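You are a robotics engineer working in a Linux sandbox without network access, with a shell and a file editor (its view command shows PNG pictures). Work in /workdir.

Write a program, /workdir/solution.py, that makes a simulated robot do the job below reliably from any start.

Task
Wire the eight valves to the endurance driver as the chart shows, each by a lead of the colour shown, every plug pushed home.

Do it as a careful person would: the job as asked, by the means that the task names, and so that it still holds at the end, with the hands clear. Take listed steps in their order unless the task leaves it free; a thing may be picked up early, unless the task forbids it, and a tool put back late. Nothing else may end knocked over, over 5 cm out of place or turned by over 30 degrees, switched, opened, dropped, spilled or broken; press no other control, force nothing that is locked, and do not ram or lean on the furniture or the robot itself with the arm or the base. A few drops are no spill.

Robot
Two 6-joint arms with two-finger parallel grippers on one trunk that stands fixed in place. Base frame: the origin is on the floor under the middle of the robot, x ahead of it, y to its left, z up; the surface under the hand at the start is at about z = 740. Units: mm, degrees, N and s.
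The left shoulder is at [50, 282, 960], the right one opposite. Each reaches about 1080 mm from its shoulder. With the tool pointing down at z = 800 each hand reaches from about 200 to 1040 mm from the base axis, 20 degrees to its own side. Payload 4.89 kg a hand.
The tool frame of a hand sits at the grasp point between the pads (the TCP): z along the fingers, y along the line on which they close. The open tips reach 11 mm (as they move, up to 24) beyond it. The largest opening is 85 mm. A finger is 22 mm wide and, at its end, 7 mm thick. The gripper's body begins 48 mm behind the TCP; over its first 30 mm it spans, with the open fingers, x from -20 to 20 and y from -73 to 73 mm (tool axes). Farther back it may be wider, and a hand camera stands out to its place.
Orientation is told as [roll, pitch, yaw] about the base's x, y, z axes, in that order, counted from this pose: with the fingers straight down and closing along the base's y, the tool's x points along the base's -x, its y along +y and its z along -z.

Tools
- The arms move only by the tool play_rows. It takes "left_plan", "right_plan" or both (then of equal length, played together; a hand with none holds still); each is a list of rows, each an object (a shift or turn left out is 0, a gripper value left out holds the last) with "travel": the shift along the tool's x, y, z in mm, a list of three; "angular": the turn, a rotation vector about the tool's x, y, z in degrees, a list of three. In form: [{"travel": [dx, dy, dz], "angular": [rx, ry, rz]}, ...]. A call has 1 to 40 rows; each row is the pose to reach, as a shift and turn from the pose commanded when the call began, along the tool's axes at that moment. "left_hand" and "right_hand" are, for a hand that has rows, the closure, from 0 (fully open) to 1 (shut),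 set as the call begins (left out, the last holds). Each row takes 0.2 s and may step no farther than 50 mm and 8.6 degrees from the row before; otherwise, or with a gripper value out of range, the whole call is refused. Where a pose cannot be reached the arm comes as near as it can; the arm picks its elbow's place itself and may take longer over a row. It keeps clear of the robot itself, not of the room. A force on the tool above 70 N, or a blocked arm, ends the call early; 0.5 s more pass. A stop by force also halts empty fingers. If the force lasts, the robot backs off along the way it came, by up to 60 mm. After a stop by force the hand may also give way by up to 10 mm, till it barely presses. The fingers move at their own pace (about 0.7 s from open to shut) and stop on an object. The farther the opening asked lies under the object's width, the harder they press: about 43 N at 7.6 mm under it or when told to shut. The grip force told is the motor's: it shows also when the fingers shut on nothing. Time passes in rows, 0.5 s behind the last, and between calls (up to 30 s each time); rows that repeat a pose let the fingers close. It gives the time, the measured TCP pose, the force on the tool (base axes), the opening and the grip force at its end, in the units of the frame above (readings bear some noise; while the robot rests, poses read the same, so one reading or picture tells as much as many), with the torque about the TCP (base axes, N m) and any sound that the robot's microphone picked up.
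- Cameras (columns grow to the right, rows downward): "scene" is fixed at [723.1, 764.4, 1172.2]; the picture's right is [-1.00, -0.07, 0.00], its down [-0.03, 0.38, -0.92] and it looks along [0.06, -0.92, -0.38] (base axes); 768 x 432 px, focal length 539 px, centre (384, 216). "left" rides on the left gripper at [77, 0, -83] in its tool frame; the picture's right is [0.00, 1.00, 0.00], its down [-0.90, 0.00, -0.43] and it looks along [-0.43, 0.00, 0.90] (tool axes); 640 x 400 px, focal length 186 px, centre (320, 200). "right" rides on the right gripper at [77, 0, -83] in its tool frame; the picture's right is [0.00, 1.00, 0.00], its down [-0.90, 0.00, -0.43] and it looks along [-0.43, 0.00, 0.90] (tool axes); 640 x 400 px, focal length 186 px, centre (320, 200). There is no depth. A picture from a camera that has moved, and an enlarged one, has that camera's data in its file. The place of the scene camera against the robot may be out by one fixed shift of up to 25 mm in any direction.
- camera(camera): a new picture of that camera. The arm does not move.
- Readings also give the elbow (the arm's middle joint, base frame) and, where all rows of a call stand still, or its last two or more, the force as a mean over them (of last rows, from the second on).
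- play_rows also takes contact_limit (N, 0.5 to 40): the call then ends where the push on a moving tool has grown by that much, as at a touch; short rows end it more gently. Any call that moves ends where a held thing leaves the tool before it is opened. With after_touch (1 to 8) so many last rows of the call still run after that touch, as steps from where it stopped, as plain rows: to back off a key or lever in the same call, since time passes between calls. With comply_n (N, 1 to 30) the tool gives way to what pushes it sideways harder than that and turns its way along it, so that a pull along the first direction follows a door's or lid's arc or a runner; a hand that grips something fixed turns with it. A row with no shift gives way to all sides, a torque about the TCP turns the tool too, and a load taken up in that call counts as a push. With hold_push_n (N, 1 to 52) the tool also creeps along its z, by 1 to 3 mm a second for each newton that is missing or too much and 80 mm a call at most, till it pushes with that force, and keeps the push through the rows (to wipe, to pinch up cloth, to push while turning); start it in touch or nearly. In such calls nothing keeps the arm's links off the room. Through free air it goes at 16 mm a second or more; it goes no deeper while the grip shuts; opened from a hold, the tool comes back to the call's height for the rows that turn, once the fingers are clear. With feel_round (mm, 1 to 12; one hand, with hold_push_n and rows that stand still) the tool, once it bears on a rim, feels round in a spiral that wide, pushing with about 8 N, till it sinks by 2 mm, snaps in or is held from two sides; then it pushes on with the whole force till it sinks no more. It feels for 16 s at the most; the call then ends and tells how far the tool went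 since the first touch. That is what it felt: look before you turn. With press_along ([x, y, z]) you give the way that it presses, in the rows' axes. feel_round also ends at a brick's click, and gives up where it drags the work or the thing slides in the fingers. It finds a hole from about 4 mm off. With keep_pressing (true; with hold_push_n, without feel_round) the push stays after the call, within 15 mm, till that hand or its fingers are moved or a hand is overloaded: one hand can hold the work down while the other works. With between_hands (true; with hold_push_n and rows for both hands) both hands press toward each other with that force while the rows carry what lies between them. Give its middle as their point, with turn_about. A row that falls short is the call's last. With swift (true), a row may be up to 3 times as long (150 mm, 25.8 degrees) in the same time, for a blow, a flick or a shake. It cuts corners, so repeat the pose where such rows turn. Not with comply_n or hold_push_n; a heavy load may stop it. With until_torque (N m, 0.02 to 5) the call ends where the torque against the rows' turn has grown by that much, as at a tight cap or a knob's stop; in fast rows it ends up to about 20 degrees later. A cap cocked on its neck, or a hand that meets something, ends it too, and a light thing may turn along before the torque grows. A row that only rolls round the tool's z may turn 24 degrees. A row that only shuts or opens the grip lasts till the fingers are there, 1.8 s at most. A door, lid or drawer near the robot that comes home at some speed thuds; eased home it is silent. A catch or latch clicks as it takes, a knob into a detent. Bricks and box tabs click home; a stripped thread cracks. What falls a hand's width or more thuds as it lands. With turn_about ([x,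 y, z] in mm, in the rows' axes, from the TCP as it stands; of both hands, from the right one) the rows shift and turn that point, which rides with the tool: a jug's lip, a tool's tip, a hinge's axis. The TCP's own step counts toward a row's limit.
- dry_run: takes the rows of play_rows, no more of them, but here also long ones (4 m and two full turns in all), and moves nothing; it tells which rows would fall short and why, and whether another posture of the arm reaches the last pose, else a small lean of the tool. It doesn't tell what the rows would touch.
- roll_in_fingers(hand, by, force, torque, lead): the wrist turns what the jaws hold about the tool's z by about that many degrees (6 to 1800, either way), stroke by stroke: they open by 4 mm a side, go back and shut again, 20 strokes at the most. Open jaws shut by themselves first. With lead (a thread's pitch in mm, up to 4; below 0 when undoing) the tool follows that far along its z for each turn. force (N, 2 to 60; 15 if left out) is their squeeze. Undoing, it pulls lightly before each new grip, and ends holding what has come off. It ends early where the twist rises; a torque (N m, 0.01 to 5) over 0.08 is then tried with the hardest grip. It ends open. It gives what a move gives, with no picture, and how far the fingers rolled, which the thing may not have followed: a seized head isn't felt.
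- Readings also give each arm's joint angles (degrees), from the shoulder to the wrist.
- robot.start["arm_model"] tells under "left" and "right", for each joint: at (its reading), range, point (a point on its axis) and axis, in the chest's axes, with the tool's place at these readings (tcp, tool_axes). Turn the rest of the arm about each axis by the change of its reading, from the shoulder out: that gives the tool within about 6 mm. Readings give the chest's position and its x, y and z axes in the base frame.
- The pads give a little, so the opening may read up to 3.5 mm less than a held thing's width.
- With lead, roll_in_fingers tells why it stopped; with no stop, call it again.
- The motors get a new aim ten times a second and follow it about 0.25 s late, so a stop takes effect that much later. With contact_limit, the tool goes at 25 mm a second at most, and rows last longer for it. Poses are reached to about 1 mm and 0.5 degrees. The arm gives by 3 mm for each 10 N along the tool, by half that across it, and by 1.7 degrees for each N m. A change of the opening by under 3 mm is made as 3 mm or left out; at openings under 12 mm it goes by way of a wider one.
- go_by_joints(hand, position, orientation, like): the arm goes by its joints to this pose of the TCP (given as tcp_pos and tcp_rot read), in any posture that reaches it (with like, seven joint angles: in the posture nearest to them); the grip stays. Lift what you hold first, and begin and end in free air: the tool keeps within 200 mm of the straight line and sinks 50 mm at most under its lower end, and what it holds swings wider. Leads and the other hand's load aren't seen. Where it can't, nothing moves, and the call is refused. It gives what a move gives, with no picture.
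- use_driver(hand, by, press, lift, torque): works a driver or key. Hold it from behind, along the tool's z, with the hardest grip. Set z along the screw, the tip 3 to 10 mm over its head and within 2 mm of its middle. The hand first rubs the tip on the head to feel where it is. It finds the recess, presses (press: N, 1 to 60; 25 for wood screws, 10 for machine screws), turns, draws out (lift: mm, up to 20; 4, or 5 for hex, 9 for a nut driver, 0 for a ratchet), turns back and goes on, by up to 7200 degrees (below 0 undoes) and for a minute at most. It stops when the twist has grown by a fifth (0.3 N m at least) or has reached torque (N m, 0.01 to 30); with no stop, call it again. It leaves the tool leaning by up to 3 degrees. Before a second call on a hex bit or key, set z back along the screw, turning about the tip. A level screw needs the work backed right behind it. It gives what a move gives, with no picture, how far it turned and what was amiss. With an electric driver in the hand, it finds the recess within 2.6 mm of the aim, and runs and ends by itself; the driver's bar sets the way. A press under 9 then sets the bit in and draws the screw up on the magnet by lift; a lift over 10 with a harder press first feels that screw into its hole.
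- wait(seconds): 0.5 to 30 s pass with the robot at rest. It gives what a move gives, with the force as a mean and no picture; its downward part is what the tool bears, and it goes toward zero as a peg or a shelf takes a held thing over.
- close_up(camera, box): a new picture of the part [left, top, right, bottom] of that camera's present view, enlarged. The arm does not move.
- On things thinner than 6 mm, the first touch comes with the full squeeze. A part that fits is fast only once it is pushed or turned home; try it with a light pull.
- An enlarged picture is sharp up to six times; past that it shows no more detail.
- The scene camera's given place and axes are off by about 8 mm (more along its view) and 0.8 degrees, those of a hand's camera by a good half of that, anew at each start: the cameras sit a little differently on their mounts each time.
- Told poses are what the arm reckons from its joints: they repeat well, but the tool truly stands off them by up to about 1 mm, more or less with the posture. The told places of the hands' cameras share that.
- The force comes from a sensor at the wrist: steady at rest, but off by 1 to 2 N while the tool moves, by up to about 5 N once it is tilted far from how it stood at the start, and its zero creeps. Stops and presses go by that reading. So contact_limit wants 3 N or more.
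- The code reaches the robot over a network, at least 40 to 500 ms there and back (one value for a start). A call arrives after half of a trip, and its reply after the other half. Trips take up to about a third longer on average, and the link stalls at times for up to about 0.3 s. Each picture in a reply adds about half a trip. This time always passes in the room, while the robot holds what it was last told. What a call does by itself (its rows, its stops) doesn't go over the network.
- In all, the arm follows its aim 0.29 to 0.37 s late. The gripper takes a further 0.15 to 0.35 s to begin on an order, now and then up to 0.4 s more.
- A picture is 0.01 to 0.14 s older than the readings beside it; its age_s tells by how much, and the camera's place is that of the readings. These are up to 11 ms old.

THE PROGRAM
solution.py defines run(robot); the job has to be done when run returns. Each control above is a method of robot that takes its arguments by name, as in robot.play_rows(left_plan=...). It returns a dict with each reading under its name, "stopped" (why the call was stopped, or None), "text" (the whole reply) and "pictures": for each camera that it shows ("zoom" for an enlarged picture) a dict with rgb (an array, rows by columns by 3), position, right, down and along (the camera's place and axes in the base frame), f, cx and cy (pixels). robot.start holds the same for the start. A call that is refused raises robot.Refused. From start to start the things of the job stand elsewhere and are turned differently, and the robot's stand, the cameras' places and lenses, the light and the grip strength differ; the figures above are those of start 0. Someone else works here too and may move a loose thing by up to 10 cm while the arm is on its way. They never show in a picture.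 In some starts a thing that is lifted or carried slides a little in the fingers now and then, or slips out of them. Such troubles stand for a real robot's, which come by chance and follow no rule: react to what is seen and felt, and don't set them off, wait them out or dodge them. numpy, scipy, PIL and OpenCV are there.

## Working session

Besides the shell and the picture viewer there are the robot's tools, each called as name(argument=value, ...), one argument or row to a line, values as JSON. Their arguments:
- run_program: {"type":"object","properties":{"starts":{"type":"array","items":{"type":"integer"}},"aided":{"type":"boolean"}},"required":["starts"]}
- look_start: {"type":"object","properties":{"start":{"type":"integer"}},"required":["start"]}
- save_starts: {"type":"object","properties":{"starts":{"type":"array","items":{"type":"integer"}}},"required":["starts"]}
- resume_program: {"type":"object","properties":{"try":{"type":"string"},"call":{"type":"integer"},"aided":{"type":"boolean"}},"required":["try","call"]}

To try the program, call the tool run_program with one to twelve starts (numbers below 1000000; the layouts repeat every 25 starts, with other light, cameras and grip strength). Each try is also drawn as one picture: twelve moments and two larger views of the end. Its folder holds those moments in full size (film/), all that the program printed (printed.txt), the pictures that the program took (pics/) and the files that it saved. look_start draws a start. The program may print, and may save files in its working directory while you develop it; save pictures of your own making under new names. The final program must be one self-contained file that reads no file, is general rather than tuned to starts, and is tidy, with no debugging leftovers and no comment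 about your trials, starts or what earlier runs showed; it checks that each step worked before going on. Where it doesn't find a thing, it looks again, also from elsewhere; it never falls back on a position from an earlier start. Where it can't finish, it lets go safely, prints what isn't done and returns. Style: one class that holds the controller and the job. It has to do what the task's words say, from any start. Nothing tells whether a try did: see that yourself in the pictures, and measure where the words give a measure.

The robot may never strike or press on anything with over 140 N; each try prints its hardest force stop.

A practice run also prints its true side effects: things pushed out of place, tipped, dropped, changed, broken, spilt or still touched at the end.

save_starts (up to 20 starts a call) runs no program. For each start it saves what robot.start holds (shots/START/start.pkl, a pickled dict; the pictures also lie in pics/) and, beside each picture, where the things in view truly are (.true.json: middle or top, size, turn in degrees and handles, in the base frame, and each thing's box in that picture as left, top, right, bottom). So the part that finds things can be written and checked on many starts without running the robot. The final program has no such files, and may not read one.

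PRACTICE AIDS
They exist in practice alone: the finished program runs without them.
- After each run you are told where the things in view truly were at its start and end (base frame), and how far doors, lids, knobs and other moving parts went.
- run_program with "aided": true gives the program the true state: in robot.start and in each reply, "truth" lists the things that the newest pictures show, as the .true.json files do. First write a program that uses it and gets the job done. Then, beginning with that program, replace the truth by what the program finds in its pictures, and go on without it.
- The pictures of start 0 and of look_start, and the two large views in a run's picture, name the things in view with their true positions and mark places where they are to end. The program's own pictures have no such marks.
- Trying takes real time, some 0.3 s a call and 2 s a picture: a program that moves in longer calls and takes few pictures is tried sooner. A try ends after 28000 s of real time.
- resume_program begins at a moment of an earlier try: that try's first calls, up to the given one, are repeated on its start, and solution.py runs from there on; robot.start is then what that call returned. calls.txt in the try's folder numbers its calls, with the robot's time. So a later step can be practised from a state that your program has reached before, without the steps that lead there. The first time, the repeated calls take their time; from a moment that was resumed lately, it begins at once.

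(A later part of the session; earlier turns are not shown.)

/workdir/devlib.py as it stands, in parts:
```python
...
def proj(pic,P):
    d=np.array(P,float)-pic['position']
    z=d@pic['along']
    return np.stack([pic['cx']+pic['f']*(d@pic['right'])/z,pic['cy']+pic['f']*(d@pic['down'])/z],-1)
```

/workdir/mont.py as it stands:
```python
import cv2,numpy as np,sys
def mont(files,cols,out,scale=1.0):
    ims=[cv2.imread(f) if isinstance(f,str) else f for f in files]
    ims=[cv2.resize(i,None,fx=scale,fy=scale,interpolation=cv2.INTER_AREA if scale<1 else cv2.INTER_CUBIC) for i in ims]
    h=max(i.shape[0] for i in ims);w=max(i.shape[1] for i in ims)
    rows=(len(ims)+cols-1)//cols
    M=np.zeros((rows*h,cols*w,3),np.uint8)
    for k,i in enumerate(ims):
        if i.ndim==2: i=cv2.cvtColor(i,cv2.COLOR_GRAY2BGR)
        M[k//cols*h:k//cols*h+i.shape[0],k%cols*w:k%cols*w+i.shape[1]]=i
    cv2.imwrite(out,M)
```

run_program(
  starts=[0],
  aided=true,
)

```text
start 0: the program ran to its end; ended at 9 s after 14 calls; force stops 0; side effects: none; picture: runs/003_start0/film.png
truly, at the start (base frame, mm): yellow test lead middle [1026.0, 246.0, 743.0]; yellow plug middle [924.0, 284.0, 747.0], turned -98.0 degrees; yellow plug middle [918.0, 237.0, 747.0], turned -98.0 degrees; blue test lead middle [1008.0, 135.0, 743.0]; blue plug middle [913.0, 186.0, 747.0], turned -105.0 degrees; blue plug middle [901.0, 138.0, 747.0], turned -106.0 degrees; blue test lead middle [933.0, -13.0, 743.0]; blue plug middle [831.0, 20.0, 747.0], turned -95.0 degrees; blue plug middle [827.0, -28.0, 747.0], turned -95.0 degrees; yellow test lead middle [931.0, 101.0, 744.0]; yellow plug middle [825.0, 102.0, 747.0], turned -78.0 degrees; yellow plug middle [830.0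, 64.0, 747.0], turned -80.0 degrees; blue test lead middle [933.0, -198.0, 743.0]; blue plug middle [836.0, -151.0, 747.0], turned -103.0 degrees; blue plug middle [825.0, -198.0, 747.0], turned -103.0 degrees; yellow test lead middle [937.0, -104.0, 743.0]
truly, at the end (base frame, mm): yellow test lead middle [1026.0, 246.0, 743.0]; yellow plug middle [924.0, 284.0, 747.0], turned -98.0 degrees; yellow plug middle [918.0, 237.0, 747.0], turned -98.0 degrees; blue test lead middle [1008.0, 135.0, 743.0]; blue plug middle [913.0, 186.0, 747.0], turned -105.0 degrees; blue plug middle [901.0, 138.0, 747.0], turned -106.0 degrees; blue test lead middle [933.0, -13.0, 743.0]; blue plug middle [831.0, 20.0, 747.0], turned -95.0 degrees; blue plug middle [827.0, -28.0, 747.0], turned -95.0 degrees; yellow test lead middle [931.0, 101.0, 744.0]; yellow plug middle [825.0, 102.0, 747.0], turned -78.0 degrees; yellow plug middle [830.0, 64.0, 747.0], turned -80.0 degrees; blue test lead middle [933.0, -198.0, 743.0]; blue plug middle [836.0, -151.0, 747.0], turned -103.0 degrees; blue plug middle [825.0, -198.0, 747.0], turned -103.0 degrees; yellow test lead middle [937.0, -104.0, 743.0]
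e": [14.0, 14.0, 51.0], "yaw": -106.0, "tilt": 90, "foot_top_z": [740.0, 754.0]}, {"name": "blue test lead", "centre": [933.0, -13.0, 743.0], "corners": [[850.0, -30.0, 747.0], [992.0, -37.0, 742.0], [998.0, -2.0, 742.0], [854.0, 18.0, 747.0]], "top_z": 747.0}, {"name": "blue plug", "centre": [831.0, 20.0, 747.0], "size": [14.0, 14.0, 51.0], "yaw": -95.0, "tilt": 90, "foot_top_z": [740.0, 754.0]}, {"name": "blue plug", "centre": [827.0, -28.0, 747.0], "size": [14.0, 14.0, 51.0], "yaw": -95.0, "tilt": 90, "foot_top_z": [740.0, 754.0]}, {"name": "yellow test lead", "centre": [931.0, 101.0, 744.0], "corners": [[848.0, 106.0, 747.0], [853.0, 68.0, 747.0], [999.0, 94.0, 746.0], [993.0, 130.0, 745.0]], "top_z": 747.0}, {"name": "yellow plug", "centre": [825.0, 102.0, 747.0], "size": [14.0, 14.0, 51.0], "yaw": -78.0, "tilt": 90, "foot_top_z": [740.0, 754.0]}, {"name": "yellow plug", "centre": [830.0, 64.0, 747.0], "size": [14.0, 14.0, 51.0], "yaw": -80.0, "tilt": 90, "foot_top_z": [740.0, 754.0]}, {"name": "blue test lead", "centre": [933.0, -198.0, 743.0], "corners": [[848.0, -203.0, 747.0], [992.0, -228.0, 742.0], [998.0, -196.0, 742.0], [859.0, -156.0, 747.0]], "top_z": 747.0}, {"name": "blue plug", "centre": [836.0, -151.0, 747.0], "size": [14.0, 14.0, 51.0], "yaw": -103.0, "tilt": 90, "foot_top_z": [740.0, 754.0]}, {"name": "blue plug", "centre": [825.0, -198.0, 747.0], "size": [14.0, 14.0, 51.0], "yaw": -103.0, "tilt": 90, "foot_top_z": [740.0, 754.0]}, {"name": "yellow test lead", "centre": [937.0, -104.0, 743.0], "corners": [[852.0, -116.0, 747.0], [1000.0, -133.0, 742.0], [1004.0, -95.0, 742.0], [859.0, -69.0, 747.0]], "top_z": 747.0}]
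zoom h real 0.9 {'position': array([747.1, -20.3, 964.2]), 'right': array([-1.e-04,  1.e+00, -2.e-04]), 'down': array([9.637e-01, 2.000e-04, 2.669e-01]), 'along': array([ 2.669e-01, -3.000e-04, -9.637e-01]), 'f': 1126.1, 'cx': 314.0, 'cy': 598.5, 'age_s': 0.137, 'rgb': (400, 640, 3)}
zoom i real 1.3 {'position': array([ 723.1,  764.4, 1172.2]), 'right': array([-0.9977, -0.0683,  0.    ]), 'down': array([-0.0262,  0.3825, -0.9236]), 'along': array([ 0.0631, -0.9214, -0.3834]), 'f': 2330.3, 'cx': 297.6, 'cy': -362.9, 'age_s': 0.137, 'rgb': (432, 768, 3)}
zoom j real 1.1 {'position': array([ 723.1,  764.4, 1172.2]), 'right': array([-0.9977, -0.0683,  0.    ]), 'down': array([-0.0262,  0.3825, -0.9236]), 'along': array([ 0.0631, -0.9214, -0.3834]), 'f': 3236.6, 'cx': 1104.0, 'cy': -804.0, 'age_s': 0.139, 'rgb': (432, 768, 3)}
```

```bash
cd /workdir; ls -R runs/003_start0 | head -60; cut -c1-400 runs/003_start0/printed.txt; cat runs/003_start0/calls.txt | cut -c1-200; cat > pk.py <<'E'
import pickle,cv2,numpy as np
from mont import mont
def load(f):
    r=pickle.load(open(f,'rb')); return r
def img(f):
    r=load(f); p=list(r['pictures'].values())[-1]; return np.ascontiguousarray(p['rgb'][:,:,::-1])
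E
python3 -c "
from pk import *
mont([img(f'runs/003_start0/{n}.pkl') for n in 'abcdefghij'],2,'v/a.png')
"
```

```text
runs/003_start0:
a.pkl
b.pkl
c.pkl
calls.txt
d.pkl
e.pkl
f.pkl
film
film.png
g.pkl
h.pkl
i.pkl
j.pkl
pics
printed.txt
solution.py

runs/003_start0/film:
00_0s.png
01_0s.png
02_0s.png
03_6s.png
04_6s.png
05_6s.png
06_6s.png
07_6s.png
08_6s.png
09_9s.png
10_9s.png
11_9s.png

runs/003_start0/pics:
000_left.json
000_left.png
000_right.json
000_right.png
000_scene.json
000_scene.png
002_left.json
002_left.png
003_zoom.json
003_zoom.png
004_zoom.json
004_zoom.png
005_zoom.json
005_zoom.png
007_left.json
007_left.png
008_zoom.json
008_zoom.png
012_left.json
012_left.png
013_zoom.json
013_zoom.png
014_zoom.json
014_zoom.png
015_zoom.json
015_zoom.png
dict_keys(['stopped', 'text', 'clock', 'left_tcp_pos', 'left_tcp_rot', 'left_force', 'left_moment', 'left_width', 'left_finger_force', 'left_joint angles', 'left_elbow', 'right_tcp_pos', 'right_tcp_rot', 'right_force', 'right_moment', 'right_width', 'right_finger_force', 'right_joint angles', 'right_elbow', 'chest position', 'chest axes', 'truth', 'pictures', 'arm_model'])
[{"name": "yellow test lead", "centre": [1026.0, 246.0, 743.0], "corners": [[941.0, 233.0, 747.0], [1089.0, 217.0, 742.0], [1093.0, 255.0, 742.0], [948.0, 281.0, 747.0]], "top_z": 747.0}, {"name": "yellow plug", "centre": [924.0, 284.0, 747.0], "size": [14.0, 14.0, 51.0], "yaw": -98.0, "tilt": 90, "foot_top_z": [740.0, 754.0]}, {"name": "yellow plug", "centre": [918.0, 237.0, 747.0], "size": [14.0
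move left [790 150 900] -> [789.7, 149.6, 900.4] [0.1, 0.2, 0.0] F [0.5, -0.1, 0.4] w 85.3 0.1 stop None t 1.8 real 1.5 []
clock: 1.8
left_tcp_pos: [789.7, 149.6, 900.4]
left_tcp_rot: [0.1, 0.2, 0.0]
left_force: [0.5, -0.1, 0.4]
left_moment: [0.01, 0.07, 0.0]
left_width: 85.3
left_finger_force: 0.1
left_joint angles: [10.4, 44.0, 0.0, 64.3, 108.1, 90.1, 10.4]
left_elbow: [349.1, 359.9, 1266.2]
right_tcp_pos: [634.3, -244.9, 999.1]
right_tcp_rot: [0.0, -0.1, 0.0]
right_force: [0.0, -0.4, -0.1]
right_moment: [0.07, 0.0, 0.0]
right_width: 85.3
right_finger_force: 0.1
right_joint angles: [4.1, 15.7, 0.0, 93.4, 109.1, 90.0, 4.1]
right_elbow: [173.9, -404.9, 1369.1]
left joints allow a turn about the tool's z of: [180.0, -160.0]
chest position: [-0.2, -0.0, 960.0]
chest axes: [[1.0, -0.0001, 0.0002], [0.0001, 1.0, 0.0001], [-0.0002, -0.0001, 1.0]]
dict_keys(['stopped', 'text', 'clock', 'left_tcp_pos', 'left_tcp_rot', 'left_force', 'left_moment', 'left_width', 'left_finger_force', 'left_joint angles', 'left_elbow', 'right_tcp_pos', 'right_tcp_rot', 'right_force', 'right_moment', 'right_width', 'right_finger_force', 'right_joint angles', 'right_elbow', "left joints allow a turn about the tool's z of", 'chest position', 'chest axes', 'truth', 
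cam a real 1.2
taken
[{"name": "yellow test lead", "centre": [1026.0, 246.0, 743.0], "corners": [[941.0, 233.0, 747.0], [1089.0, 217.0, 742.0], [1093.0, 255.0, 742.0], [948.0, 281.0, 747.0]], "top_z": 747.0}, {"name": "yellow plug", "centre": [924.0, 284.0, 747.0], "size": [14.0, 14.0, 51.0], "yaw": -98.0, "tilt": 90, "foot_top_z": [740.0, 754.0]}, {"name": "yellow plug", "centre": [918.0, 237.0, 747.0], "size": [14.0
zoom b real 1.0 {'position': array([711.3, 149.5, 982.6]), 'right': array([ 6.e-04,  1.e+00, -1.e-03]), 'down': array([ 9.026e-01, -1.000e-04,  4.306e-01]), 'along': array([ 0.4306, -0.0012, -0.9026]), 'f': 1126.1, 'cx': 78.5, 'cy': 544.2, 'age_s': 0.128, 'rgb': (400, 640, 3)}
zoom c real 1.0 {'position': array([711.2, 149.7, 982.7]), 'right': array([ 5.0e-04,  1.0e+00, -1.4e-03]), 'down': array([9.024e-01, 2.000e-04, 4.309e-01]), 'along': array([ 0.4309, -0.0015, -0.9024]), 'f': 1126.1, 'cx': 597.7, 'cy': 194.0, 'age_s': 0.13, 'rgb': (400, 640, 3)}
zoom d real 0.9 {'position': array([711.2, 149.7, 982.7]), 'right': array([ 4.0e-04,  1.0e+00, -1.4e-03]), 'down': array([9.023e-01, 3.000e-04, 4.310e-01]), 'along': array([ 0.431 , -0.0015, -0.9023]), 'f': 1126.1, 'cx': 1195.5, 'cy': 586.4, 'age_s': 0.132, 'rgb': (400, 640, 3)}
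6.04 times; it has an f, cx and cy of its own
move left [800 100 800] -> [800.3, 99.8, 799.5] [0.0, 19.9, 0.0] F [0.3, 0.0, -0.4] w 85.3 0.1 stop None t 4.4 real 1.3 []
cam e real 1.1
[{"name": "yellow test lead", "centre": [1026.0, 246.0, 743.0], "corners": [[941.0, 233.0, 747.0], [1089.0, 217.0, 742.0], [1093.0, 255.0, 742.0], [948.0, 281.0, 747.0]], "top_z": 747.0}, {"name": "yellow plug", "centre": [924.0, 284.0, 747.0], "size": [14.0, 14.0, 51.0], "yaw": -98.0, "tilt": 90, "foot_top_z": [740.0, 754.0]}, {"name": "yellow plug", "centre": [918.0, 237.0, 747.0], "size": [14.0
zoom f real 1.0 {'position': array([754.7,  99.8, 904. ]), 'right': array([-3.0e-04,  1.0e+00, -2.5e-03]), 'down': array([9.95e-01, 6.00e-04, 9.99e-02]), 'along': array([ 0.0999, -0.0024, -0.995 ]), 'f': 1126.1, 'cx': 422.6, 'cy': -101.9, 'age_s': 0.136, 'rgb': (400, 640, 3)}
move left [800 100 900] -> [800.0, 101.2, 900.1] [-0.3, 0.0, 0.0] F [0.4, -0.4, -0.5] w 85.3 0.1 stop None t 6.3 real 1.3 []
move left [810 -20 870] -> [809.9, -21.2, 868.6] [0.1, 10.0, 0.0] F [0.0, -0.2, 0.1] w 85.3 0.2 stop None t 8.2 real 2.2 []
cam g real 1.1
[{"name": "yellow test lead", "centre": [1026.0, 246.0, 743.0], "corners": [[941.0, 233.0, 747.0], [1089.0, 217.0, 742.0], [1093.0, 255.0, 742.0], [948.0, 281.0, 747.0]], "top_z": 747.0}, {"name": "yellow plug", "centre": [924.0, 284.0, 747.0], "size": [14.0, 14.0, 51.0], "yaw": -98.0, "tilt": 90, "foot_top_z": [740.0, 754.0]}, {"name": "yellow plug", "centre": [918.0, 237.0, 747.0], "size": [14.0
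zoom h real 0.9 {'position': array([747.1, -20.3, 964.2]), 'right': array([-1.e-04,  1.e+00, -2.e-04]), 'down': array([9.637e-01, 2.000e-04, 2.669e-01]), 'along': array([ 2.669e-01, -3.000e-04, -9.637e-01]), 'f': 1126.1, 'cx': 314.0, 'cy': 598.5, 'age_s': 0.137, 'rgb': (400, 640, 3)}
zoom i real 1.3 {'position': array([ 723.1,  764.4, 1172.2]), 'right': array([-0.9977, -0.0683,  0.    ]), 'down': array([-0.0262,  0.3825, -0.9236]), 'along': array([ 0.0631, -0.9214, -0.3834]), 'f': 2330.3, 'cx': 297.6, 'cy': -362.9, 'age_s': 0.137, 'rgb': (432, 768, 3)}
zoom j real 1.1 {'position': array([ 723.1,  764.4, 1172.2]), 'right': array([-0.9977, -0.0683,  0.    ]), 'down': array([-0.0262,  0.3825, -0.9236]), 'along': array([ 0.0631, -0.9214, -0.3834]), 'f': 3236.6, 'cx': 1104.0, 'cy': -804.0, 'age_s': 0.139, 'rgb': (432, 768, 3)}
1 1.8 s play_rows
2 1.9 s camera
3 2.2 s close_up
4 2.5 s close_up
5 2.7 s close_up
6 4.4 s play_rows
7 4.5 s camera
8 4.8 s close_up
9 6.3 s play_rows
10 8.2 s play_rows
11 8.3 s camera
12 8.6 s close_up
13 8.9 s close_up
14 9.2 s close_up
```

View /workdir/v/a.png

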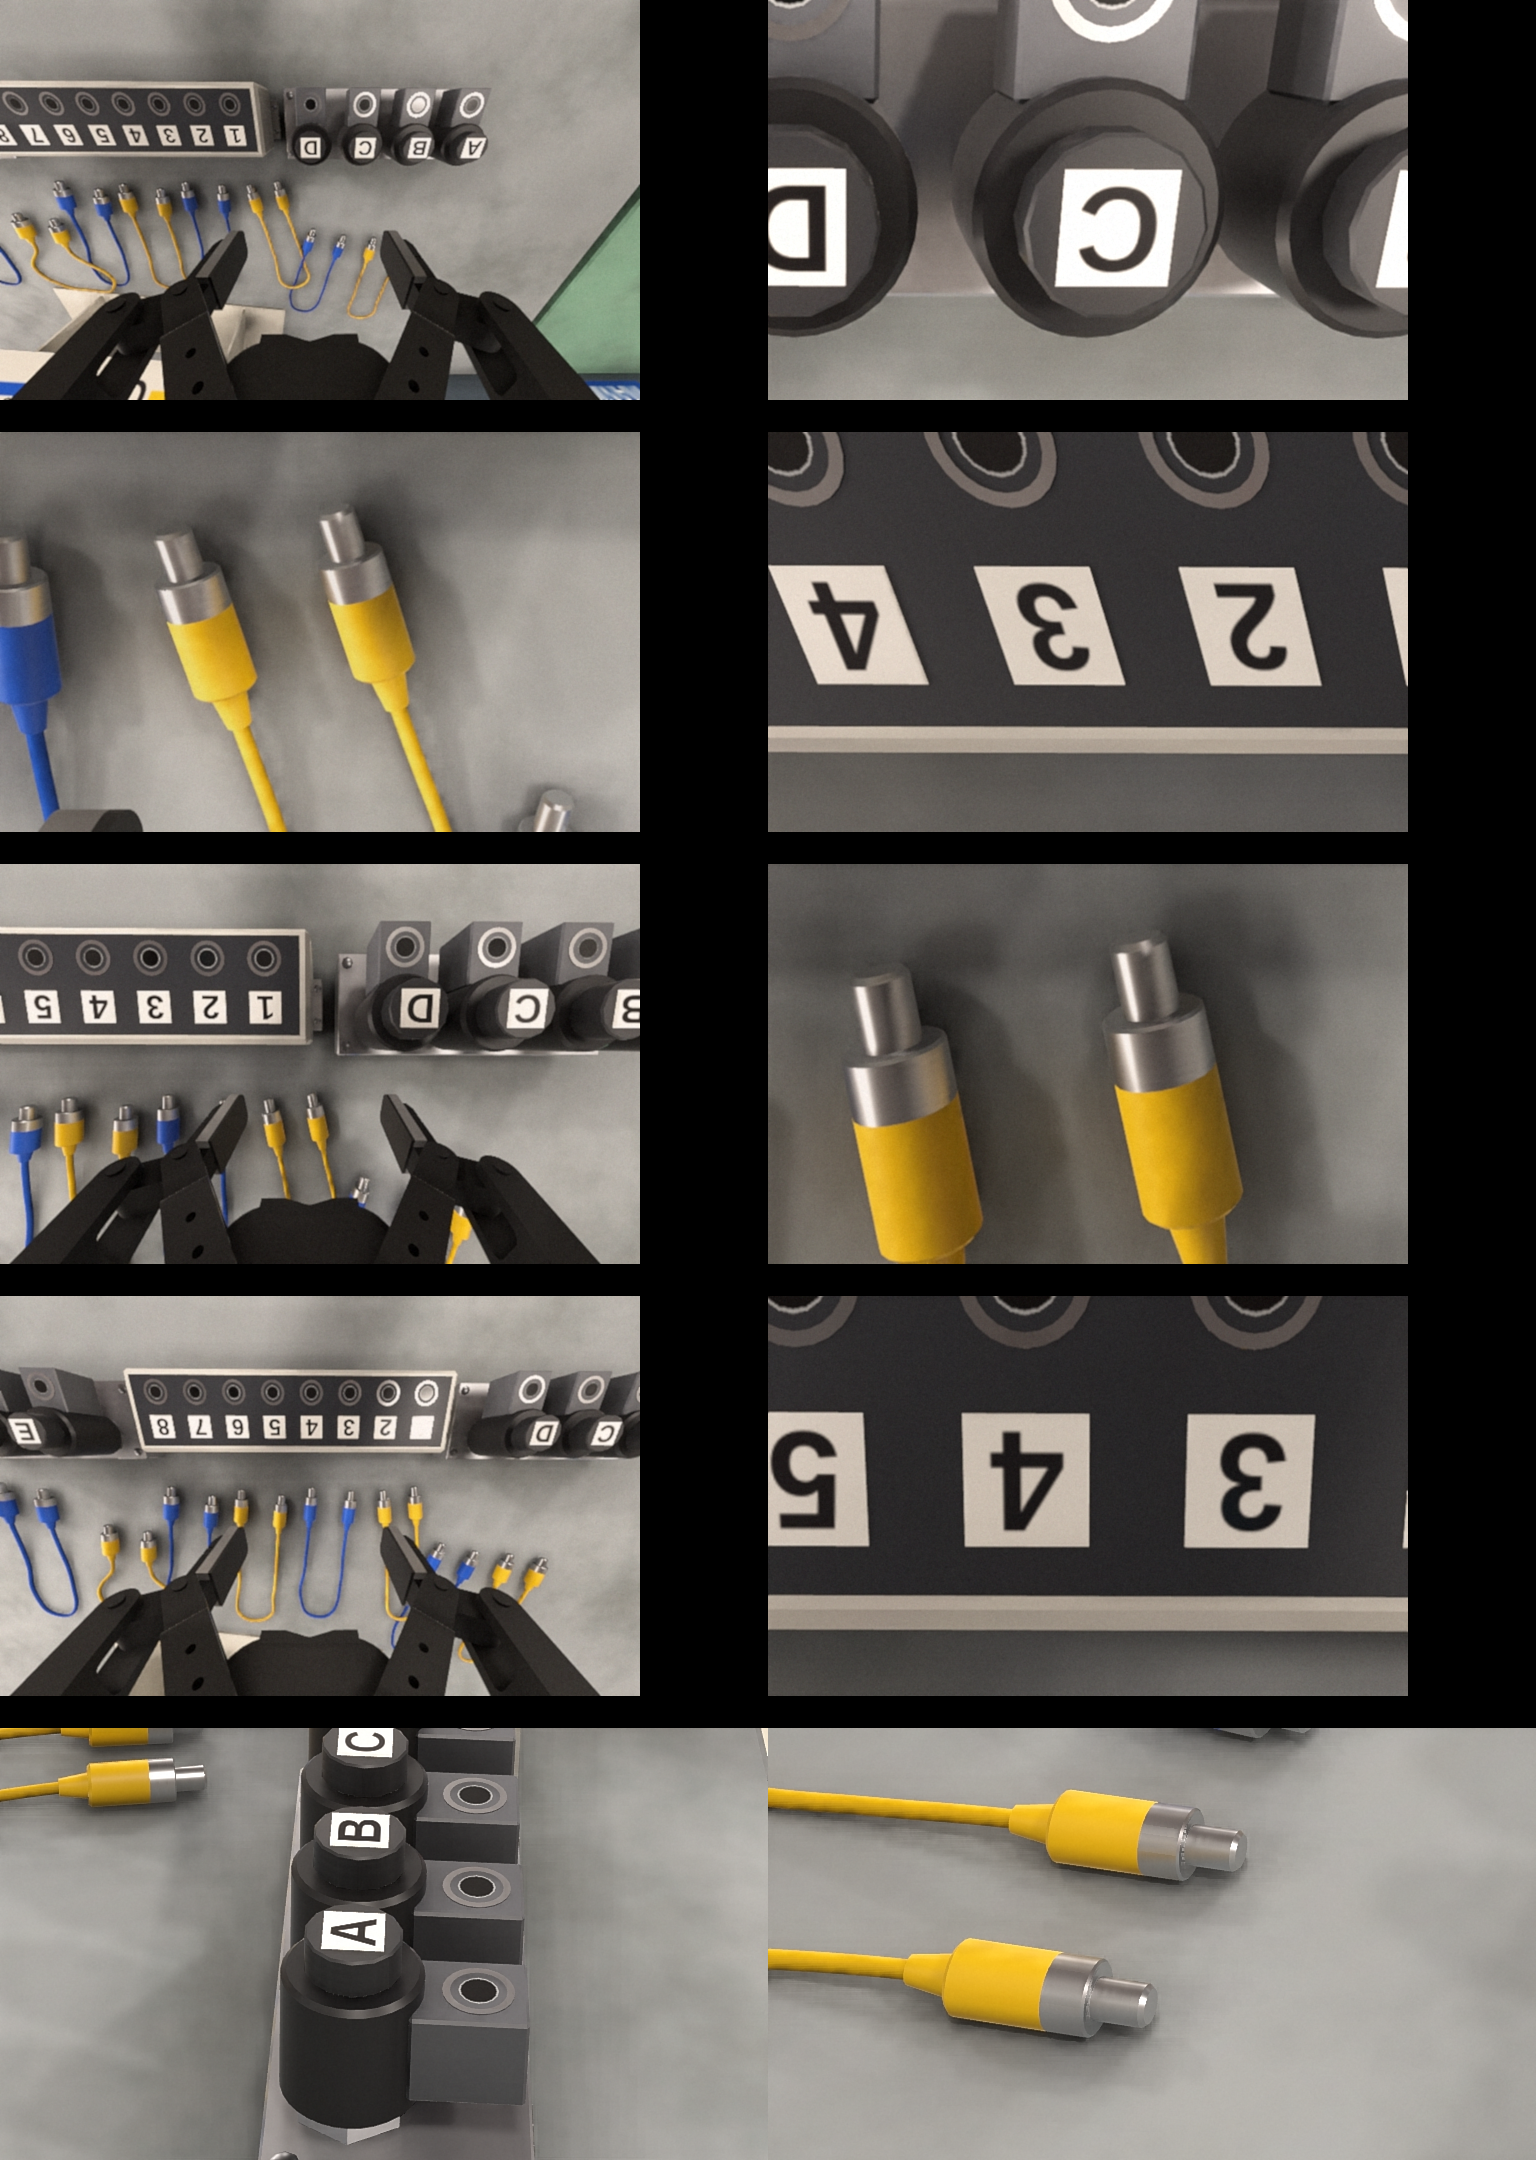

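```bash
cd /workdir; cat > t1.py <<'E'
from pk import *
from devlib import *
def P(n): return list(load(f'runs/003_start0/{n}.pkl')['pictures'].values())[-1]
def ray(p,u,v):
    d=p['along']+p['right']*(u-p['cx'])/p['f']+p['down']*(v-p['cy'])/p['f']; return p['position'],d/np.linalg.norm(d)
def tri(obs):
    A=np.zeros((3,3));b=np.zeros(3)
    for n,u,v in obs:
        o,d=ray(P(n),u,v);M=np.eye(3)-np.outer(d,d);A+=M;b+=M@o
    X=np.linalg.solve(A,b); return X.round(1),[np.round(proj(P(n),X)-[u,v],1) for n,u,v in obs]
print('1',tri([('a',229,104),('e',263,94),('g',427,96)]))
print('3',tri([('a',158,104),('e',150,94),('g',349,96)]))
print('5',tri([('a',87,104),('e',35,94),('g',272,96)]))
print('D',tri([('a',311,104),('e',403,83),('g',532,94)]))
print('C',tri([('a',365,104),('e',495,83),('g',590,94)]))
print('lD',tri([('a',310,148),('e',420,143),('g',544,137)]))
print('l1',tri([('a',235,135),('e',265,143),('g',422,131)]))
print('l5',tri([('a',99,135),('e',43,143),('g',274,131)]))
E
python3 t1.py; python3 - <<'E'
import json,glob,pickle,numpy as np
for i in range(25):
    T={}
    for c in ('scene','left','right'):
        for t in json.load(open(f'/workdir/shots/{i}/pics/000_{c}.true.json'))['things']:
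            T[(t['name'],tuple(t['centre']))]=t
    pl=[t for t in T.values() if 'plug' in t['name']]
    d=pickle.load(open(f'/workdir/shots/{i}/start.pkl','rb'))
    print(i,d['left_tcp_pos'],d['right_tcp_pos'],d['pictures']['scene']['position'],d['pictures']['left']['f'],d['pictures']['right']['f'],d['chest position'],set(t['name'] for t in T.values())-{'yellow plug','blue plug','yellow test lead','blue test lead'})
    print('    ',' '.join('%s(%d,%d,%d|%d)'%(t['name'][0],*t['centre'],t['yaw']+90) for t in sorted(pl,key=lambda t:-t['centre'][1])))
E
```

```text
1 (array([705.4,  67. , 792.6]), [array([0. , 0.1]), array([-0. ,  0.1]), array([ 0. , -0.2])])
3 (array([705.4,   2.7, 792.5]), [array([0. , 0.1]), array([0.1, 0.2]), array([ 0. , -0.2])])
5 (array([705.6, -60.7, 793.7]), [array([-0.3,  0.4]), array([ 1.1, -0.2]), array([-0.1, -0.2])])
D (array([706.1, 141.5, 804.3]), [array([-0.3,  0.4]), array([0.2, 1.6]), array([ 0.6, -1.5])])
C (array([705.9, 187.7, 803.6]), [array([-0.1,  0.2]), array([-1.5,  1.9]), array([ 1.7, -1.4])])
lD (array([739. , 141.2, 822.2]), [array([ 0.3, -0.2]), array([-2.4,  1.4]), array([ 1.6, -0.5])])
l1 (array([732.4,  67.1, 792. ]), [array([0.2, 0.4]), array([-0.2, -0. ]), array([-0. , -0.4])])
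l5 (array([732.4, -61. , 794.3]), [array([1.8, 0.7]), array([-1.9, -0.7]), array([-0.4, -0.6])])
0 [668.2, 243.0, 1000.3] [634.5, -244.8, 998.9] [ 723.1  764.4 1172.2] 186.5 186.5 [-0.0, 0.1, 960.0] set()
     y(924,284,747|-8) y(918,237,747|-8) b(913,186,747|-15) b(901,138,747|-16) y(825,102,747|12) y(830,64,747|10) b(831,20,747|-5) b(827,-28,747|-5) b(836,-151,747|-13) b(825,-198,747|-13)
1 [525.9, 313.4, 1104.6] [581.6, -150.8, 1062.4] [ 389.1  769.8 1080.5] 186.5 186.5 [-0.0, -0.0, 960.1] set()
     y(850,365,747|15) y(863,319,747|15) b(903,256,747|1) b(904,208,747|1) y(852,164,747|-4) y(848,116,747|-4) b(856,75,747|-20) b(840,30,747|-20) b(864,-100,747|-4) b(861,-147,747|-4)
2 [538.6, 156.1, 1021.6] [592.3, -255.9, 1085.1] [ 535.9  703.7 1125.8] 186.5 186.5 [0.1, 0.0, 960.0] set()
     y(863,260,747|20) y(879,214,747|20) b(859,154,747|34) b(886,114,747|34) y(861,55,747|36) y(889,16,747|36) b(799,-24,747|-10) b(791,-71,747|-10) b(895,-197,747|-1) b(894,-245,747|0)
3 [670.6, 297.5, 1030.8] [539.8, -150.3, 1029.2] [ 659.1 -826.9 1074.9] 186.5 186.5 [-0.0, 0.0, 960.0] set()
     y(908,360,747|-21) y(899,317,747|-25) b(826,271,747|6) b(828,223,747|5) y(830,175,747|7) y(836,127,747|7) b(811,69,747|10) b(819,22,747|10) b(807,-103,747|9) b(824,-149,747|1)
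4 [666.1, 285.1, 1004.2] [526.4, -192.1, 1065.2] [ 609.8  849.  1118.3] 186.5 186.5 [-0.0, -0.1, 960.0] set()
     y(867,348,747|-12) y(857,301,747|-12) b(921,254,747|-28) b(899,211,747|-28) y(812,205,747|11) y(821,158,747|10) b(865,76,747|13) b(876,29,747|13) b(874,-104,747|-17) b(858,-150,747|-15)
5 [560.6, 261.7, 1043.7] [682.8, -239.3, 1023.6] [ 673.1  746.3 1120.2] 186.5 186.5 [-0.0, 0.0, 960.0] set()
     y(867,300,747|-16) y(854,254,747|-16) b(823,213,747|-7) b(817,165,747|-7) y(826,123,747|4) y(830,75,747|4) b(818,36,747|11) b(827,-11,747|11) b(835,-154,747|-13) b(827,-201,747|-14)
6 [691.8, 369.2, 1062.8] [544.4, -134.4, 1023.5] [ 757.2  806.8 1146.2] 186.5 186.5 [0.0, 0.1, 960.0] set()
     y(858,350,747|-5) y(851,306,747|-4) b(892,226,747|23) b(908,190,747|19) y(805,117,747|-16) b(874,80,747|-8) y(793,71,747|-16) b(870,35,747|-7) b(828,-95,747|-9) b(821,-142,747|-9)
7 [599.0, 340.8, 1028.4] [637.2, -139.0, 1001.0] [ 768.4 -749.7 1141.6] 186.5 186.5 [-0.0, -0.1, 960.0] set()
     y(900,410,747|-21) y(891,371,747|-20) b(866,336,748|172) b(865,298,747|204) y(815,225,747|-14) y(803,178,747|-14) b(836,129,747|1) b(837,81,747|1) b(840,-77,747|152) b(851,-115,747|229)
8 [656.8, 283.0, 1010.2] [578.0, -146.6, 999.5] [ 540.3 -682.9 1348.8] 186.5 186.5 [0.2, 0.1, 959.8] set()
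     y(886,370,747|-23) y(868,325,747|-23) b(809,254,747|0) b(809,206,747|0) y(890,160,747|-26) y(869,116,747|-26) b(827,81,747|-10) b(796,35,747|-6) b(888,-103,747|2) b(890,-151,747|2)
9 [539.6, 267.1, 1083.6] [525.6, -195.6, 1085.1] [ 288.4  702.  1084.8] 186.5 186.5 [-0.0, 0.1, 960.0] set()
     y(824,384,747|5) y(828,337,747|5) b(875,255,747|-8) b(868,207,747|-8) y(873,160,747|0) y(873,112,747|0) b(823,76,747|-12) b(814,29,747|-12) b(820,-98,747|4) b(823,-146,747|4)
10 [485.0, 342.6, 1050.4] [545.0, -131.4, 1032.0] [ 473.   817.6 1166.9] 186.5 186.5 [-0.1, 0.0, 960.1] set()
     y(878,424,747|2) y(880,376,747|2) b(871,316,747|-34) b(852,278,747|-35) y(822,242,748|166) y(822,197,747|206) b(827,138,747|-2) b(826,91,747|-2) b(881,-56,747|-15) b(869,-102,747|-15)
11 [652.8, 367.1, 1037.0] [658.4, -303.8, 1021.9] [ 470.   748.9 1186.5] 186.5 186.5 [0.1, 0.1, 960.0] set()
     y(920,285,747|-22) y(902,241,747|-22) b(812,221,747|4) b(815,173,747|4) y(874,118,747|-17) y(860,72,747|-17) b(832,23,747|-16) b(821,-24,747|-16) b(817,-149,747|8) b(824,-197,747|8)
12 [583.9, 389.1, 1085.0] [553.4, -90.2, 1006.7] [ 198.8  641.8 1240.3] 186.5 186.5 [0.0, 0.0, 959.9] set()
     y(821,445,747|16) y(835,399,747|16) b(856,315,747|14) b(868,268,747|14) y(851,223,747|2) y(853,175,747|2) b(805,132,747|-5) b(801,85,747|-5) b(872,-60,747|-29) b(849,-102,747|-26)
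13 [518.9, 339.4, 1027.9] [538.8, -153.7, 1009.7] [ 588.1 -798.8 1107.5] 186.5 186.5 [-0.0, 0.0, 959.9] set()
     y(824,394,747|8) y(831,347,747|8) b(860,257,747|9) b(868,210,747|9) y(829,170,747|-4) y(826,123,747|-4) b(808,86,747|-2) b(814,41,747|-2) b(897,-87,747|5) b(902,-134,747|5)
14 [538.9, 323.5, 1060.0] [529.2, -185.1, 1026.7] [ 468.6 -699.4 1362.6] 186.5 186.5 [-0.0, -0.1, 960.0] set()
     b(817,266,747|2) y(893,238,747|6) b(819,218,747|2) y(903,195,747|5) y(831,164,747|-1) y(831,117,747|3) b(825,74,747|-2) b(823,26,747|-2) b(862,-93,747|1) b(862,-141,747|1)
15 [594.0, 199.9, 1050.7] [640.2, -277.5, 1096.5] [ 421.9 -727.4 1346.5] 186.5 186.5 [0.0, -0.0, 960.0] set()
     y(803,298,747|30) y(827,257,747|30) b(855,170,747|0) b(855,122,747|0) y(823,69,747|-11) y(813,22,747|-11) b(839,-33,747|2) b(841,-81,747|2) b(856,-192,747|4) b(859,-240,747|4)
16 [646.7, 475.3, 1051.1] [542.2, -141.6, 1002.4] [ 557.   957.1 1126.6] 186.5 186.5 [-0.1, -0.0, 960.0] set()
     y(881,456,747|-6) y(876,408,747|-6) b(903,291,747|-15) y(823,290,747|-3) b(891,245,747|-15) y(820,242,747|-3) b(797,172,747|-8) b(790,124,747|-8) b(854,-7,747|-34) b(827,-47,747|-34)
17 [501.2, 317.5, 1078.4] [526.7, -191.8, 997.3] [ 676.3 -713.3 1364.4] 186.5 186.5 [0.0, -0.0, 959.9] set()
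     y(881,363,747|-34) y(833,329,747|-38) b(816,272,747|-5) b(831,226,747|-6) y(815,170,747|-6) y(807,123,747|-2) b(812,86,747|5) b(815,38,747|3) b(894,-94,747|-35) b(867,-134,747|-33)
18 [632.2, 359.9, 1042.5] [623.1, -215.7, 1058.4] [ 618.   673.6 1414.9] 186.5 186.5 [0.1, 0.0, 959.9] set()
     y(896,344,747|-9) y(889,296,747|-9) b(818,280,747|-13) b(811,233,747|-15) y(846,177,747|10) y(849,130,747|5) b(831,68,747|4) b(835,20,747|4) b(851,-106,747|4) b(854,-154,747|4)
19 [661.4, 374.7, 1090.3] [536.9, -160.9, 1014.4] [ 742.6  845.6 1169.9] 186.5 186.5 [0.1, 0.0, 959.9] set()
     y(860,306,747|18) y(875,261,747|18) b(900,192,747|23) b(919,148,747|23) y(834,127,747|13) y(845,80,747|13) b(833,36,747|7) b(839,-11,747|7) b(823,-152,747|-11) b(814,-199,747|-11)
20 [512.1, 226.9, 1022.2] [541.7, -142.8, 1040.6] [ 581.9  839.  1143.4] 186.5 186.5 [-0.3, -0.0, 960.0] set()
     y(841,378,747|10) y(850,331,747|10) b(865,247,747|0) b(865,199,747|0) y(823,169,747|0) y(823,121,747|0) b(846,83,747|-9) b(838,36,747|-9) b(832,-109,747|-15) b(820,-156,747|-15)
21 [604.2, 369.9, 1036.1] [526.5, -192.7, 1005.0] [ 532.5 -759.2 1157.5] 186.5 186.5 [0.0, -0.1, 960.0] set()
     y(920,339,747|-14) y(908,293,747|-14) b(936,242,747|-19) b(921,197,747|-19) y(845,165,747|0) y(845,117,747|0) b(865,71,747|-14) b(853,24,747|-14) b(885,-109,747|0) b(885,-157,747|0)
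22 [641.0, 335.2, 1084.8] [524.0, -200.3, 1052.8] [ 632.3  822.5 1279.4] 186.5 186.5 [0.1, -0.0, 959.8] set()
     y(850,364,747|19) y(866,319,747|19) b(815,250,747|-6) b(810,202,747|-6) y(823,169,747|0) y(823,121,747|0) b(848,81,747|-13) b(838,34,747|-13) b(902,-40,747|8) b(908,-88,747|8)
23 [621.5, 325.3, 1009.4] [679.7, -291.7, 1011.4] [ 380.6  746.  1170.4] 186.5 186.5 [0.1, -0.1, 960.0] set()
     y(892,366,747|7) y(898,319,747|6) b(862,261,747|-11) b(852,214,747|-12) y(905,162,747|-15) y(893,116,747|-15) b(792,73,747|3) b(794,25,747|3) b(912,-83,747|-26) b(891,-126,747|-26)
24 [490.5, 366.2, 1093.7] [599.9, -164.6, 1096.6] [ 626.4  872.1 1204.6] 186.5 186.5 [0.1, 0.1, 960.2] set()
     y(886,406,747|14) y(898,360,747|14) b(817,313,747|34) b(844,273,747|34) y(859,206,747|3) y(862,158,747|3) b(860,123,747|3) b(863,75,747|3) b(882,-50,747|-5) b(879,-98,747|-5)
```

```bash
cd /workdir; cat > kin.py <<'E'
import numpy as np
from scipy.spatial.transform import Rotation as Rot
def rot(ax,deg): return Rot.from_rotvec(np.asarray(ax,float)*deg,degrees=True).as_matrix()
def pick_R(az,tilt):
    # az: azimuth of plug tail (0 = +x); tilt: lean of the gripper body toward the tail
    return rot([0,0,1],az)@rot([0,1,0],tilt)@np.diag([-1.,1.,-1.])
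def ik(side,p,R):
    # side +1 left; returns span of shoulder-wrist1, j1, j5, j6
    z=R[:,2]; w=np.array(p,float)-242*z-np.array([60,420*side,960.])
    r=np.hypot(w[0],w[1]); a=np.arctan2(w[1],w[0])+side*np.arcsin(134/r)
    n=np.array([-np.sin(a),np.cos(a),0]); rad=np.array([np.cos(a),np.sin(a),0])
    l=np.cross(z,n); l/=np.linalg.norm(l)
    q=w-100*l
    return np.hypot(q@rad,q[2]), np.degrees(a), np.degrees(np.arccos(z@n)), np.degrees(np.arctan2(l@R[:,1],-l@R[:,0]))
if __name__=='__main__':
    print(ik(1,[668.2,243,1000.3],pick_R(0,0)), np.hypot(np.hypot(577.3-60,376.8-420),282.4))
    for az in (0,30,60,90,-60,-90):
        print('tail az',az,' max back tilt; rows y, cols x=640,700,780,800,830,860,890,920,950')
        for y in (450,350,250,150,75,0,-75):
            out=[]
            for x in (640,700,780,800,830,860,890,920,950):
                best=None
                for t in range(-60,61,2):
                    R=pick_R(az,t); p=np.array([x,y,747.])-18*R[:,2]
                    if ik(1,p,R)[0]<808: best=t
                out.append(best)
            print('  ',y,out)
E
python3 kin.py
```

```text
(np.float64(590.8927721427207), np.float64(-4.013229947223735), np.float64(90.0), np.float64(-4.013229947223735)) 590.9444051685404
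tail az 0  max back tilt; rows y, cols x=640,700,780,800,830,860,890,920,950
   450 [60, 60, 40, 36, 30, 24, 16, 10, 4]
   350 [60, 60, 40, 36, 28, 22, 16, 10, 4]
   250 [60, 56, 36, 32, 26, 20, 14, 8, 2]
   150 [60, 50, 32, 28, 20, 14, 8, 2, -4]
   75 [58, 42, 26, 22, 16, 10, 4, -4, -10]
   0 [48, 36, 18, 14, 8, 2, -4, -12, -18]
   -75 [40, 26, 10, 6, 0, -8, -14, -22, -32]
tail az 30  max back tilt; rows y, cols x=640,700,780,800,830,860,890,920,950
   450 [60, 60, 44, 40, 32, 26, 18, 12, 6]
   350 [60, 60, 46, 42, 34, 26, 20, 12, 6]
   250 [60, 60, 46, 42, 34, 26, 18, 10, 2]
   150 [60, 60, 44, 38, 30, 20, 12, 4, -6]
   75 [60, 60, 38, 32, 24, 14, 6, -4, -16]
   0 [60, 56, 30, 24, 14, 4, -6, -18, -34]
   -75 [60, 46, 18, 10, 0, -12, -28, None, None]
tail az 60  max back tilt; rows y, cols x=640,700,780,800,830,860,890,920,950
   450 [60, 60, 60, 58, 48, 40, 30, 20, 10]
   350 [60, 60, 60, 60, 56, 46, 34, 22, 10]
   250 [60, 60, 60, 60, 60, 48, 36, 22, 6]
   150 [60, 60, 60, 60, 60, 48, 32, 12, -16]
   75 [60, 60, 60, 60, 58, 42, 20, -28, None]
   0 [60, 60, 60, 60, 52, 26, None, None, None]
   -75 [60, 60, 60, 60, 24, None, None, None, None]
tail az 90  max back tilt; rows y, cols x=640,700,780,800,830,860,890,920,950
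   450 [60, 60, 60, 60, 60, 60, 60, 60, 40]
   350 [60, 60, 60, 60, 60, 60, 60, 60, 60]
   250 [60, 60, 60, 60, 60, 60, 60, 60, 60]
   150 [60, 60, 60, 60, 60, 60, 60, 60, 60]
   75 [60, 60, 60, 60, 60, 60, 60, 60, 60]
   0 [60, 60, 60, 60, 60, 60, 60, 60, 60]
   -75 [60, 60, 60, 60, 60, 60, 60, 60, None]
tail az -60  max back tilt; rows y, cols x=640,700,780,800,830,860,890,920,950
   450 [60, 60, 60, 60, 56, 46, 34, 22, 10]
   350 [60, 60, 60, 56, 48, 38, 28, 18, 8]
   250 [60, 60, 50, 46, 38, 30, 20, 12, 2]
   150 [60, 56, 38, 34, 26, 18, 12, 4, -6]
   75 [58, 46, 28, 24, 18, 10, 4, -4, -12]
   0 [46, 34, 18, 14, 8, 2, -4, -12, -20]
   -75 [34, 24, 10, 6, 0, -8, -14, -22, -30]
tail az -90  max back tilt; rows y, cols x=640,700,780,800,830,860,890,920,950
   450 [60, 60, 60, 60, 60, 60, 60, 60, 60]
   350 [60, 60, 60, 60, 60, 60, 60, 60, 36]
   250 [60, 60, 60, 60, 60, 60, 52, 34, 10]
   150 [60, 60, 60, 60, 52, 40, 26, 10, -12]
   75 [60, 60, 50, 44, 34, 22, 8, -8, -28]
   0 [60, 52, 32, 26, 16, 4, -8, -24, -56]
   -75 [46, 34, 14, 8, 0, -12, -24, -46, None]
```

```bash
cd /workdir; cat > devlib.py <<'E'
import numpy as np, pickle, json, cv2, time
from scipy.spatial.transform import Rotation as Rot
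R0=np.diag([-1.,1.,-1.])
def rpy2R(r): return Rot.from_euler('xyz',r,degrees=True).as_matrix()@R0
def R2rpy(R): return Rot.from_matrix(R@R0.T).as_euler('xyz',degrees=True)
def rot(ax,deg): return Rot.from_rotvec(np.asarray(ax,float)*deg,degrees=True).as_matrix()
def pick_R(az,tilt): return rot([0,0,1],az)@rot([0,1,0],tilt)@R0
class Dev:
    def __init__(s,robot):
        s.r=robot; s.last=robot.start; s.cmd={h:s.pose(h) for h in ('left','right')}
    def pose(s,h): return np.array(s.last[h+'_tcp_pos'],float), rpy2R(s.last[h+'_tcp_rot'])
    def move(s,h,p,R,step=30.,turn=6.,grip=None,hold=0,about=None,**kw):
        p0,Ra=s.cmd[h]; p=np.array(p,float)
        o=np.zeros(3) if about is None else np.array(about,float)
        # p is the place of the point 'about' (tool frame)
        a0=p0+Ra@o
        d=Ra.T@(p-a0); w=Rot.from_matrix(Ra.T@R).as_rotvec(degrees=True)
        n=int(max(1,np.ceil(np.linalg.norm(d)/step),np.ceil(np.linalg.norm(w)/turn)))
        rows=[]
        for k in range(1,n+1):
            Rk=Rot.from_rotvec(w*k/n,degrees=True).as_matrix()
            rows.append({'travel':list(map(float,o+d*k/n-Rk@o)),'angular':list(map(float,w*k/n))})
        rows+=[rows[-1]]*hold
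        if grip is not None: kw[h+'_hand']=1-grip/85.
        t=time.time()
        s.last=L=s.r.play_rows(**{h+'_plan':rows},**kw)
        s.cmd[h]=(p-R@o,R)
        pm,Rm=s.pose(h)
        print('mv',np.round(s.cmd[h][0],1),'err',np.round(pm-s.cmd[h][0],1),np.round(Rot.from_matrix(Rm@R.T).as_rotvec(degrees=True),1),'F',L[h+'_force'],'w',L[h+'_width'],L[h+'_finger_force'],'stop',L['stopped'],'t',L['clock'],'real %.1f'%(time.time()-t),[l for l in L['text'].split('\n') if not l.startswith(('left','right','chest','clock'))])
        if L['stopped'] or 'hold_push_n' in kw: s.cmd[h]=(pm,Rm)
        return L
    def grip(s,h,w,n=3):
        return s.move(h,*s.cmd[h],grip=w,hold=n)
    def save(s,rep,name):
        rep=dict(rep); rep['state']={k:v for k,v in s.last.items() if k not in('pictures','truth')}
        pickle.dump(rep,open(name+'.pkl','wb'))
    def cam(s,c,name):
        rep=s.r.camera(camera=c); s.save(rep,name); s.pic=rep['pictures'][c]; return rep
    def zoom(s,c,box,name):
        rep=s.r.close_up(camera=c,box=[int(b) for b in box]); s.save(rep,name); return rep
def proj(pic,P):
    d=np.array(P,float)-pic['position']
    z=d@pic['along']
    return np.stack([pic['cx']+pic['f']*(d@pic['right'])/z,pic['cy']+pic['f']*(d@pic['down'])/z],-1)
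E
cat > body.py <<'E'
def run(robot):
    D=Dev(robot); h='left'
    k=0
    for p,az,t in (([780,130,880],0,10),([700,130,890],0,-25),([760,60,880],50,10),([760,200,880],-50,10),([790,130,860],0,30)):
        D.move(h,p,pick_R(az,t),hold=2)
        r=D.cam(h,'cal%d'%k); k+=1
    print({k:v for k,v in r.items() if k not in('pictures','truth')})
    c=np.array([918,237,747.]); az=-8
    tail=rot([0,0,1],az)@[1,0,0]
    g=c+tail*5
    R=pick_R(az,0); o=[0,0,18]
    D.move(h,g+[0,0,60],R,about=o,grip=30,hold=1)
    D.cam(h,'p0')
    D.move(h,g+[0,0,10],R,about=o)
    D.move(h,g+[0,0,-8],R,about=o,step=4,contact_limit=5)
    p,R1=D.pose(h)
    D.move(h,p+[0,0,2],R)
    D.zoom('scene',[180,320,340,410],'s0')
    D.grip(h,0,4)
    D.zoom(h,[260,200,380,275],'p1')
    D.move(h,g+[0,0,20],R,about=o)
    D.cam(h,'p2')
    g2=np.array([815,250,747.])
    D.move(h,g2+[0,0,20],pick_R(20,0),about=o,step=15)
    D.cam('scene','s1')
    D.move(h,[*D.cmd[h][0][:2],p[2]+2],pick_R(20,0),step=5)
    D.grip(h,18,3)
    D.zoom(h,[260,200,380,275],'p3')
    D.move(h,g2+[0,0,8],pick_R(20,30),about=o,step=15)
    D.move(h,g2+[0,0,-8],pick_R(20,30),about=o,step=4,contact_limit=5)
    p,R1=D.pose(h)
    D.move(h,p+[0,0,2],pick_R(20,30))
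    D.cam(h,'p4')
    D.grip(h,0,4)
    D.move(h,g2+[0,0,100],pick_R(20,30),about=o,step=15)
    D.cam('scene','s2')
    D.move(h,[706,234,870],pick_R(0,-60),about=o,step=15)
    D.cam('scene','s3')
    D.cam(h,'p5')
    D.zoom(h,[260,170,380,245],'p6')
    D.zoom('scene',[330,220,490,400],'s4')
E
cat devlib.py body.py > solution.py
```

```text
(no output)
```

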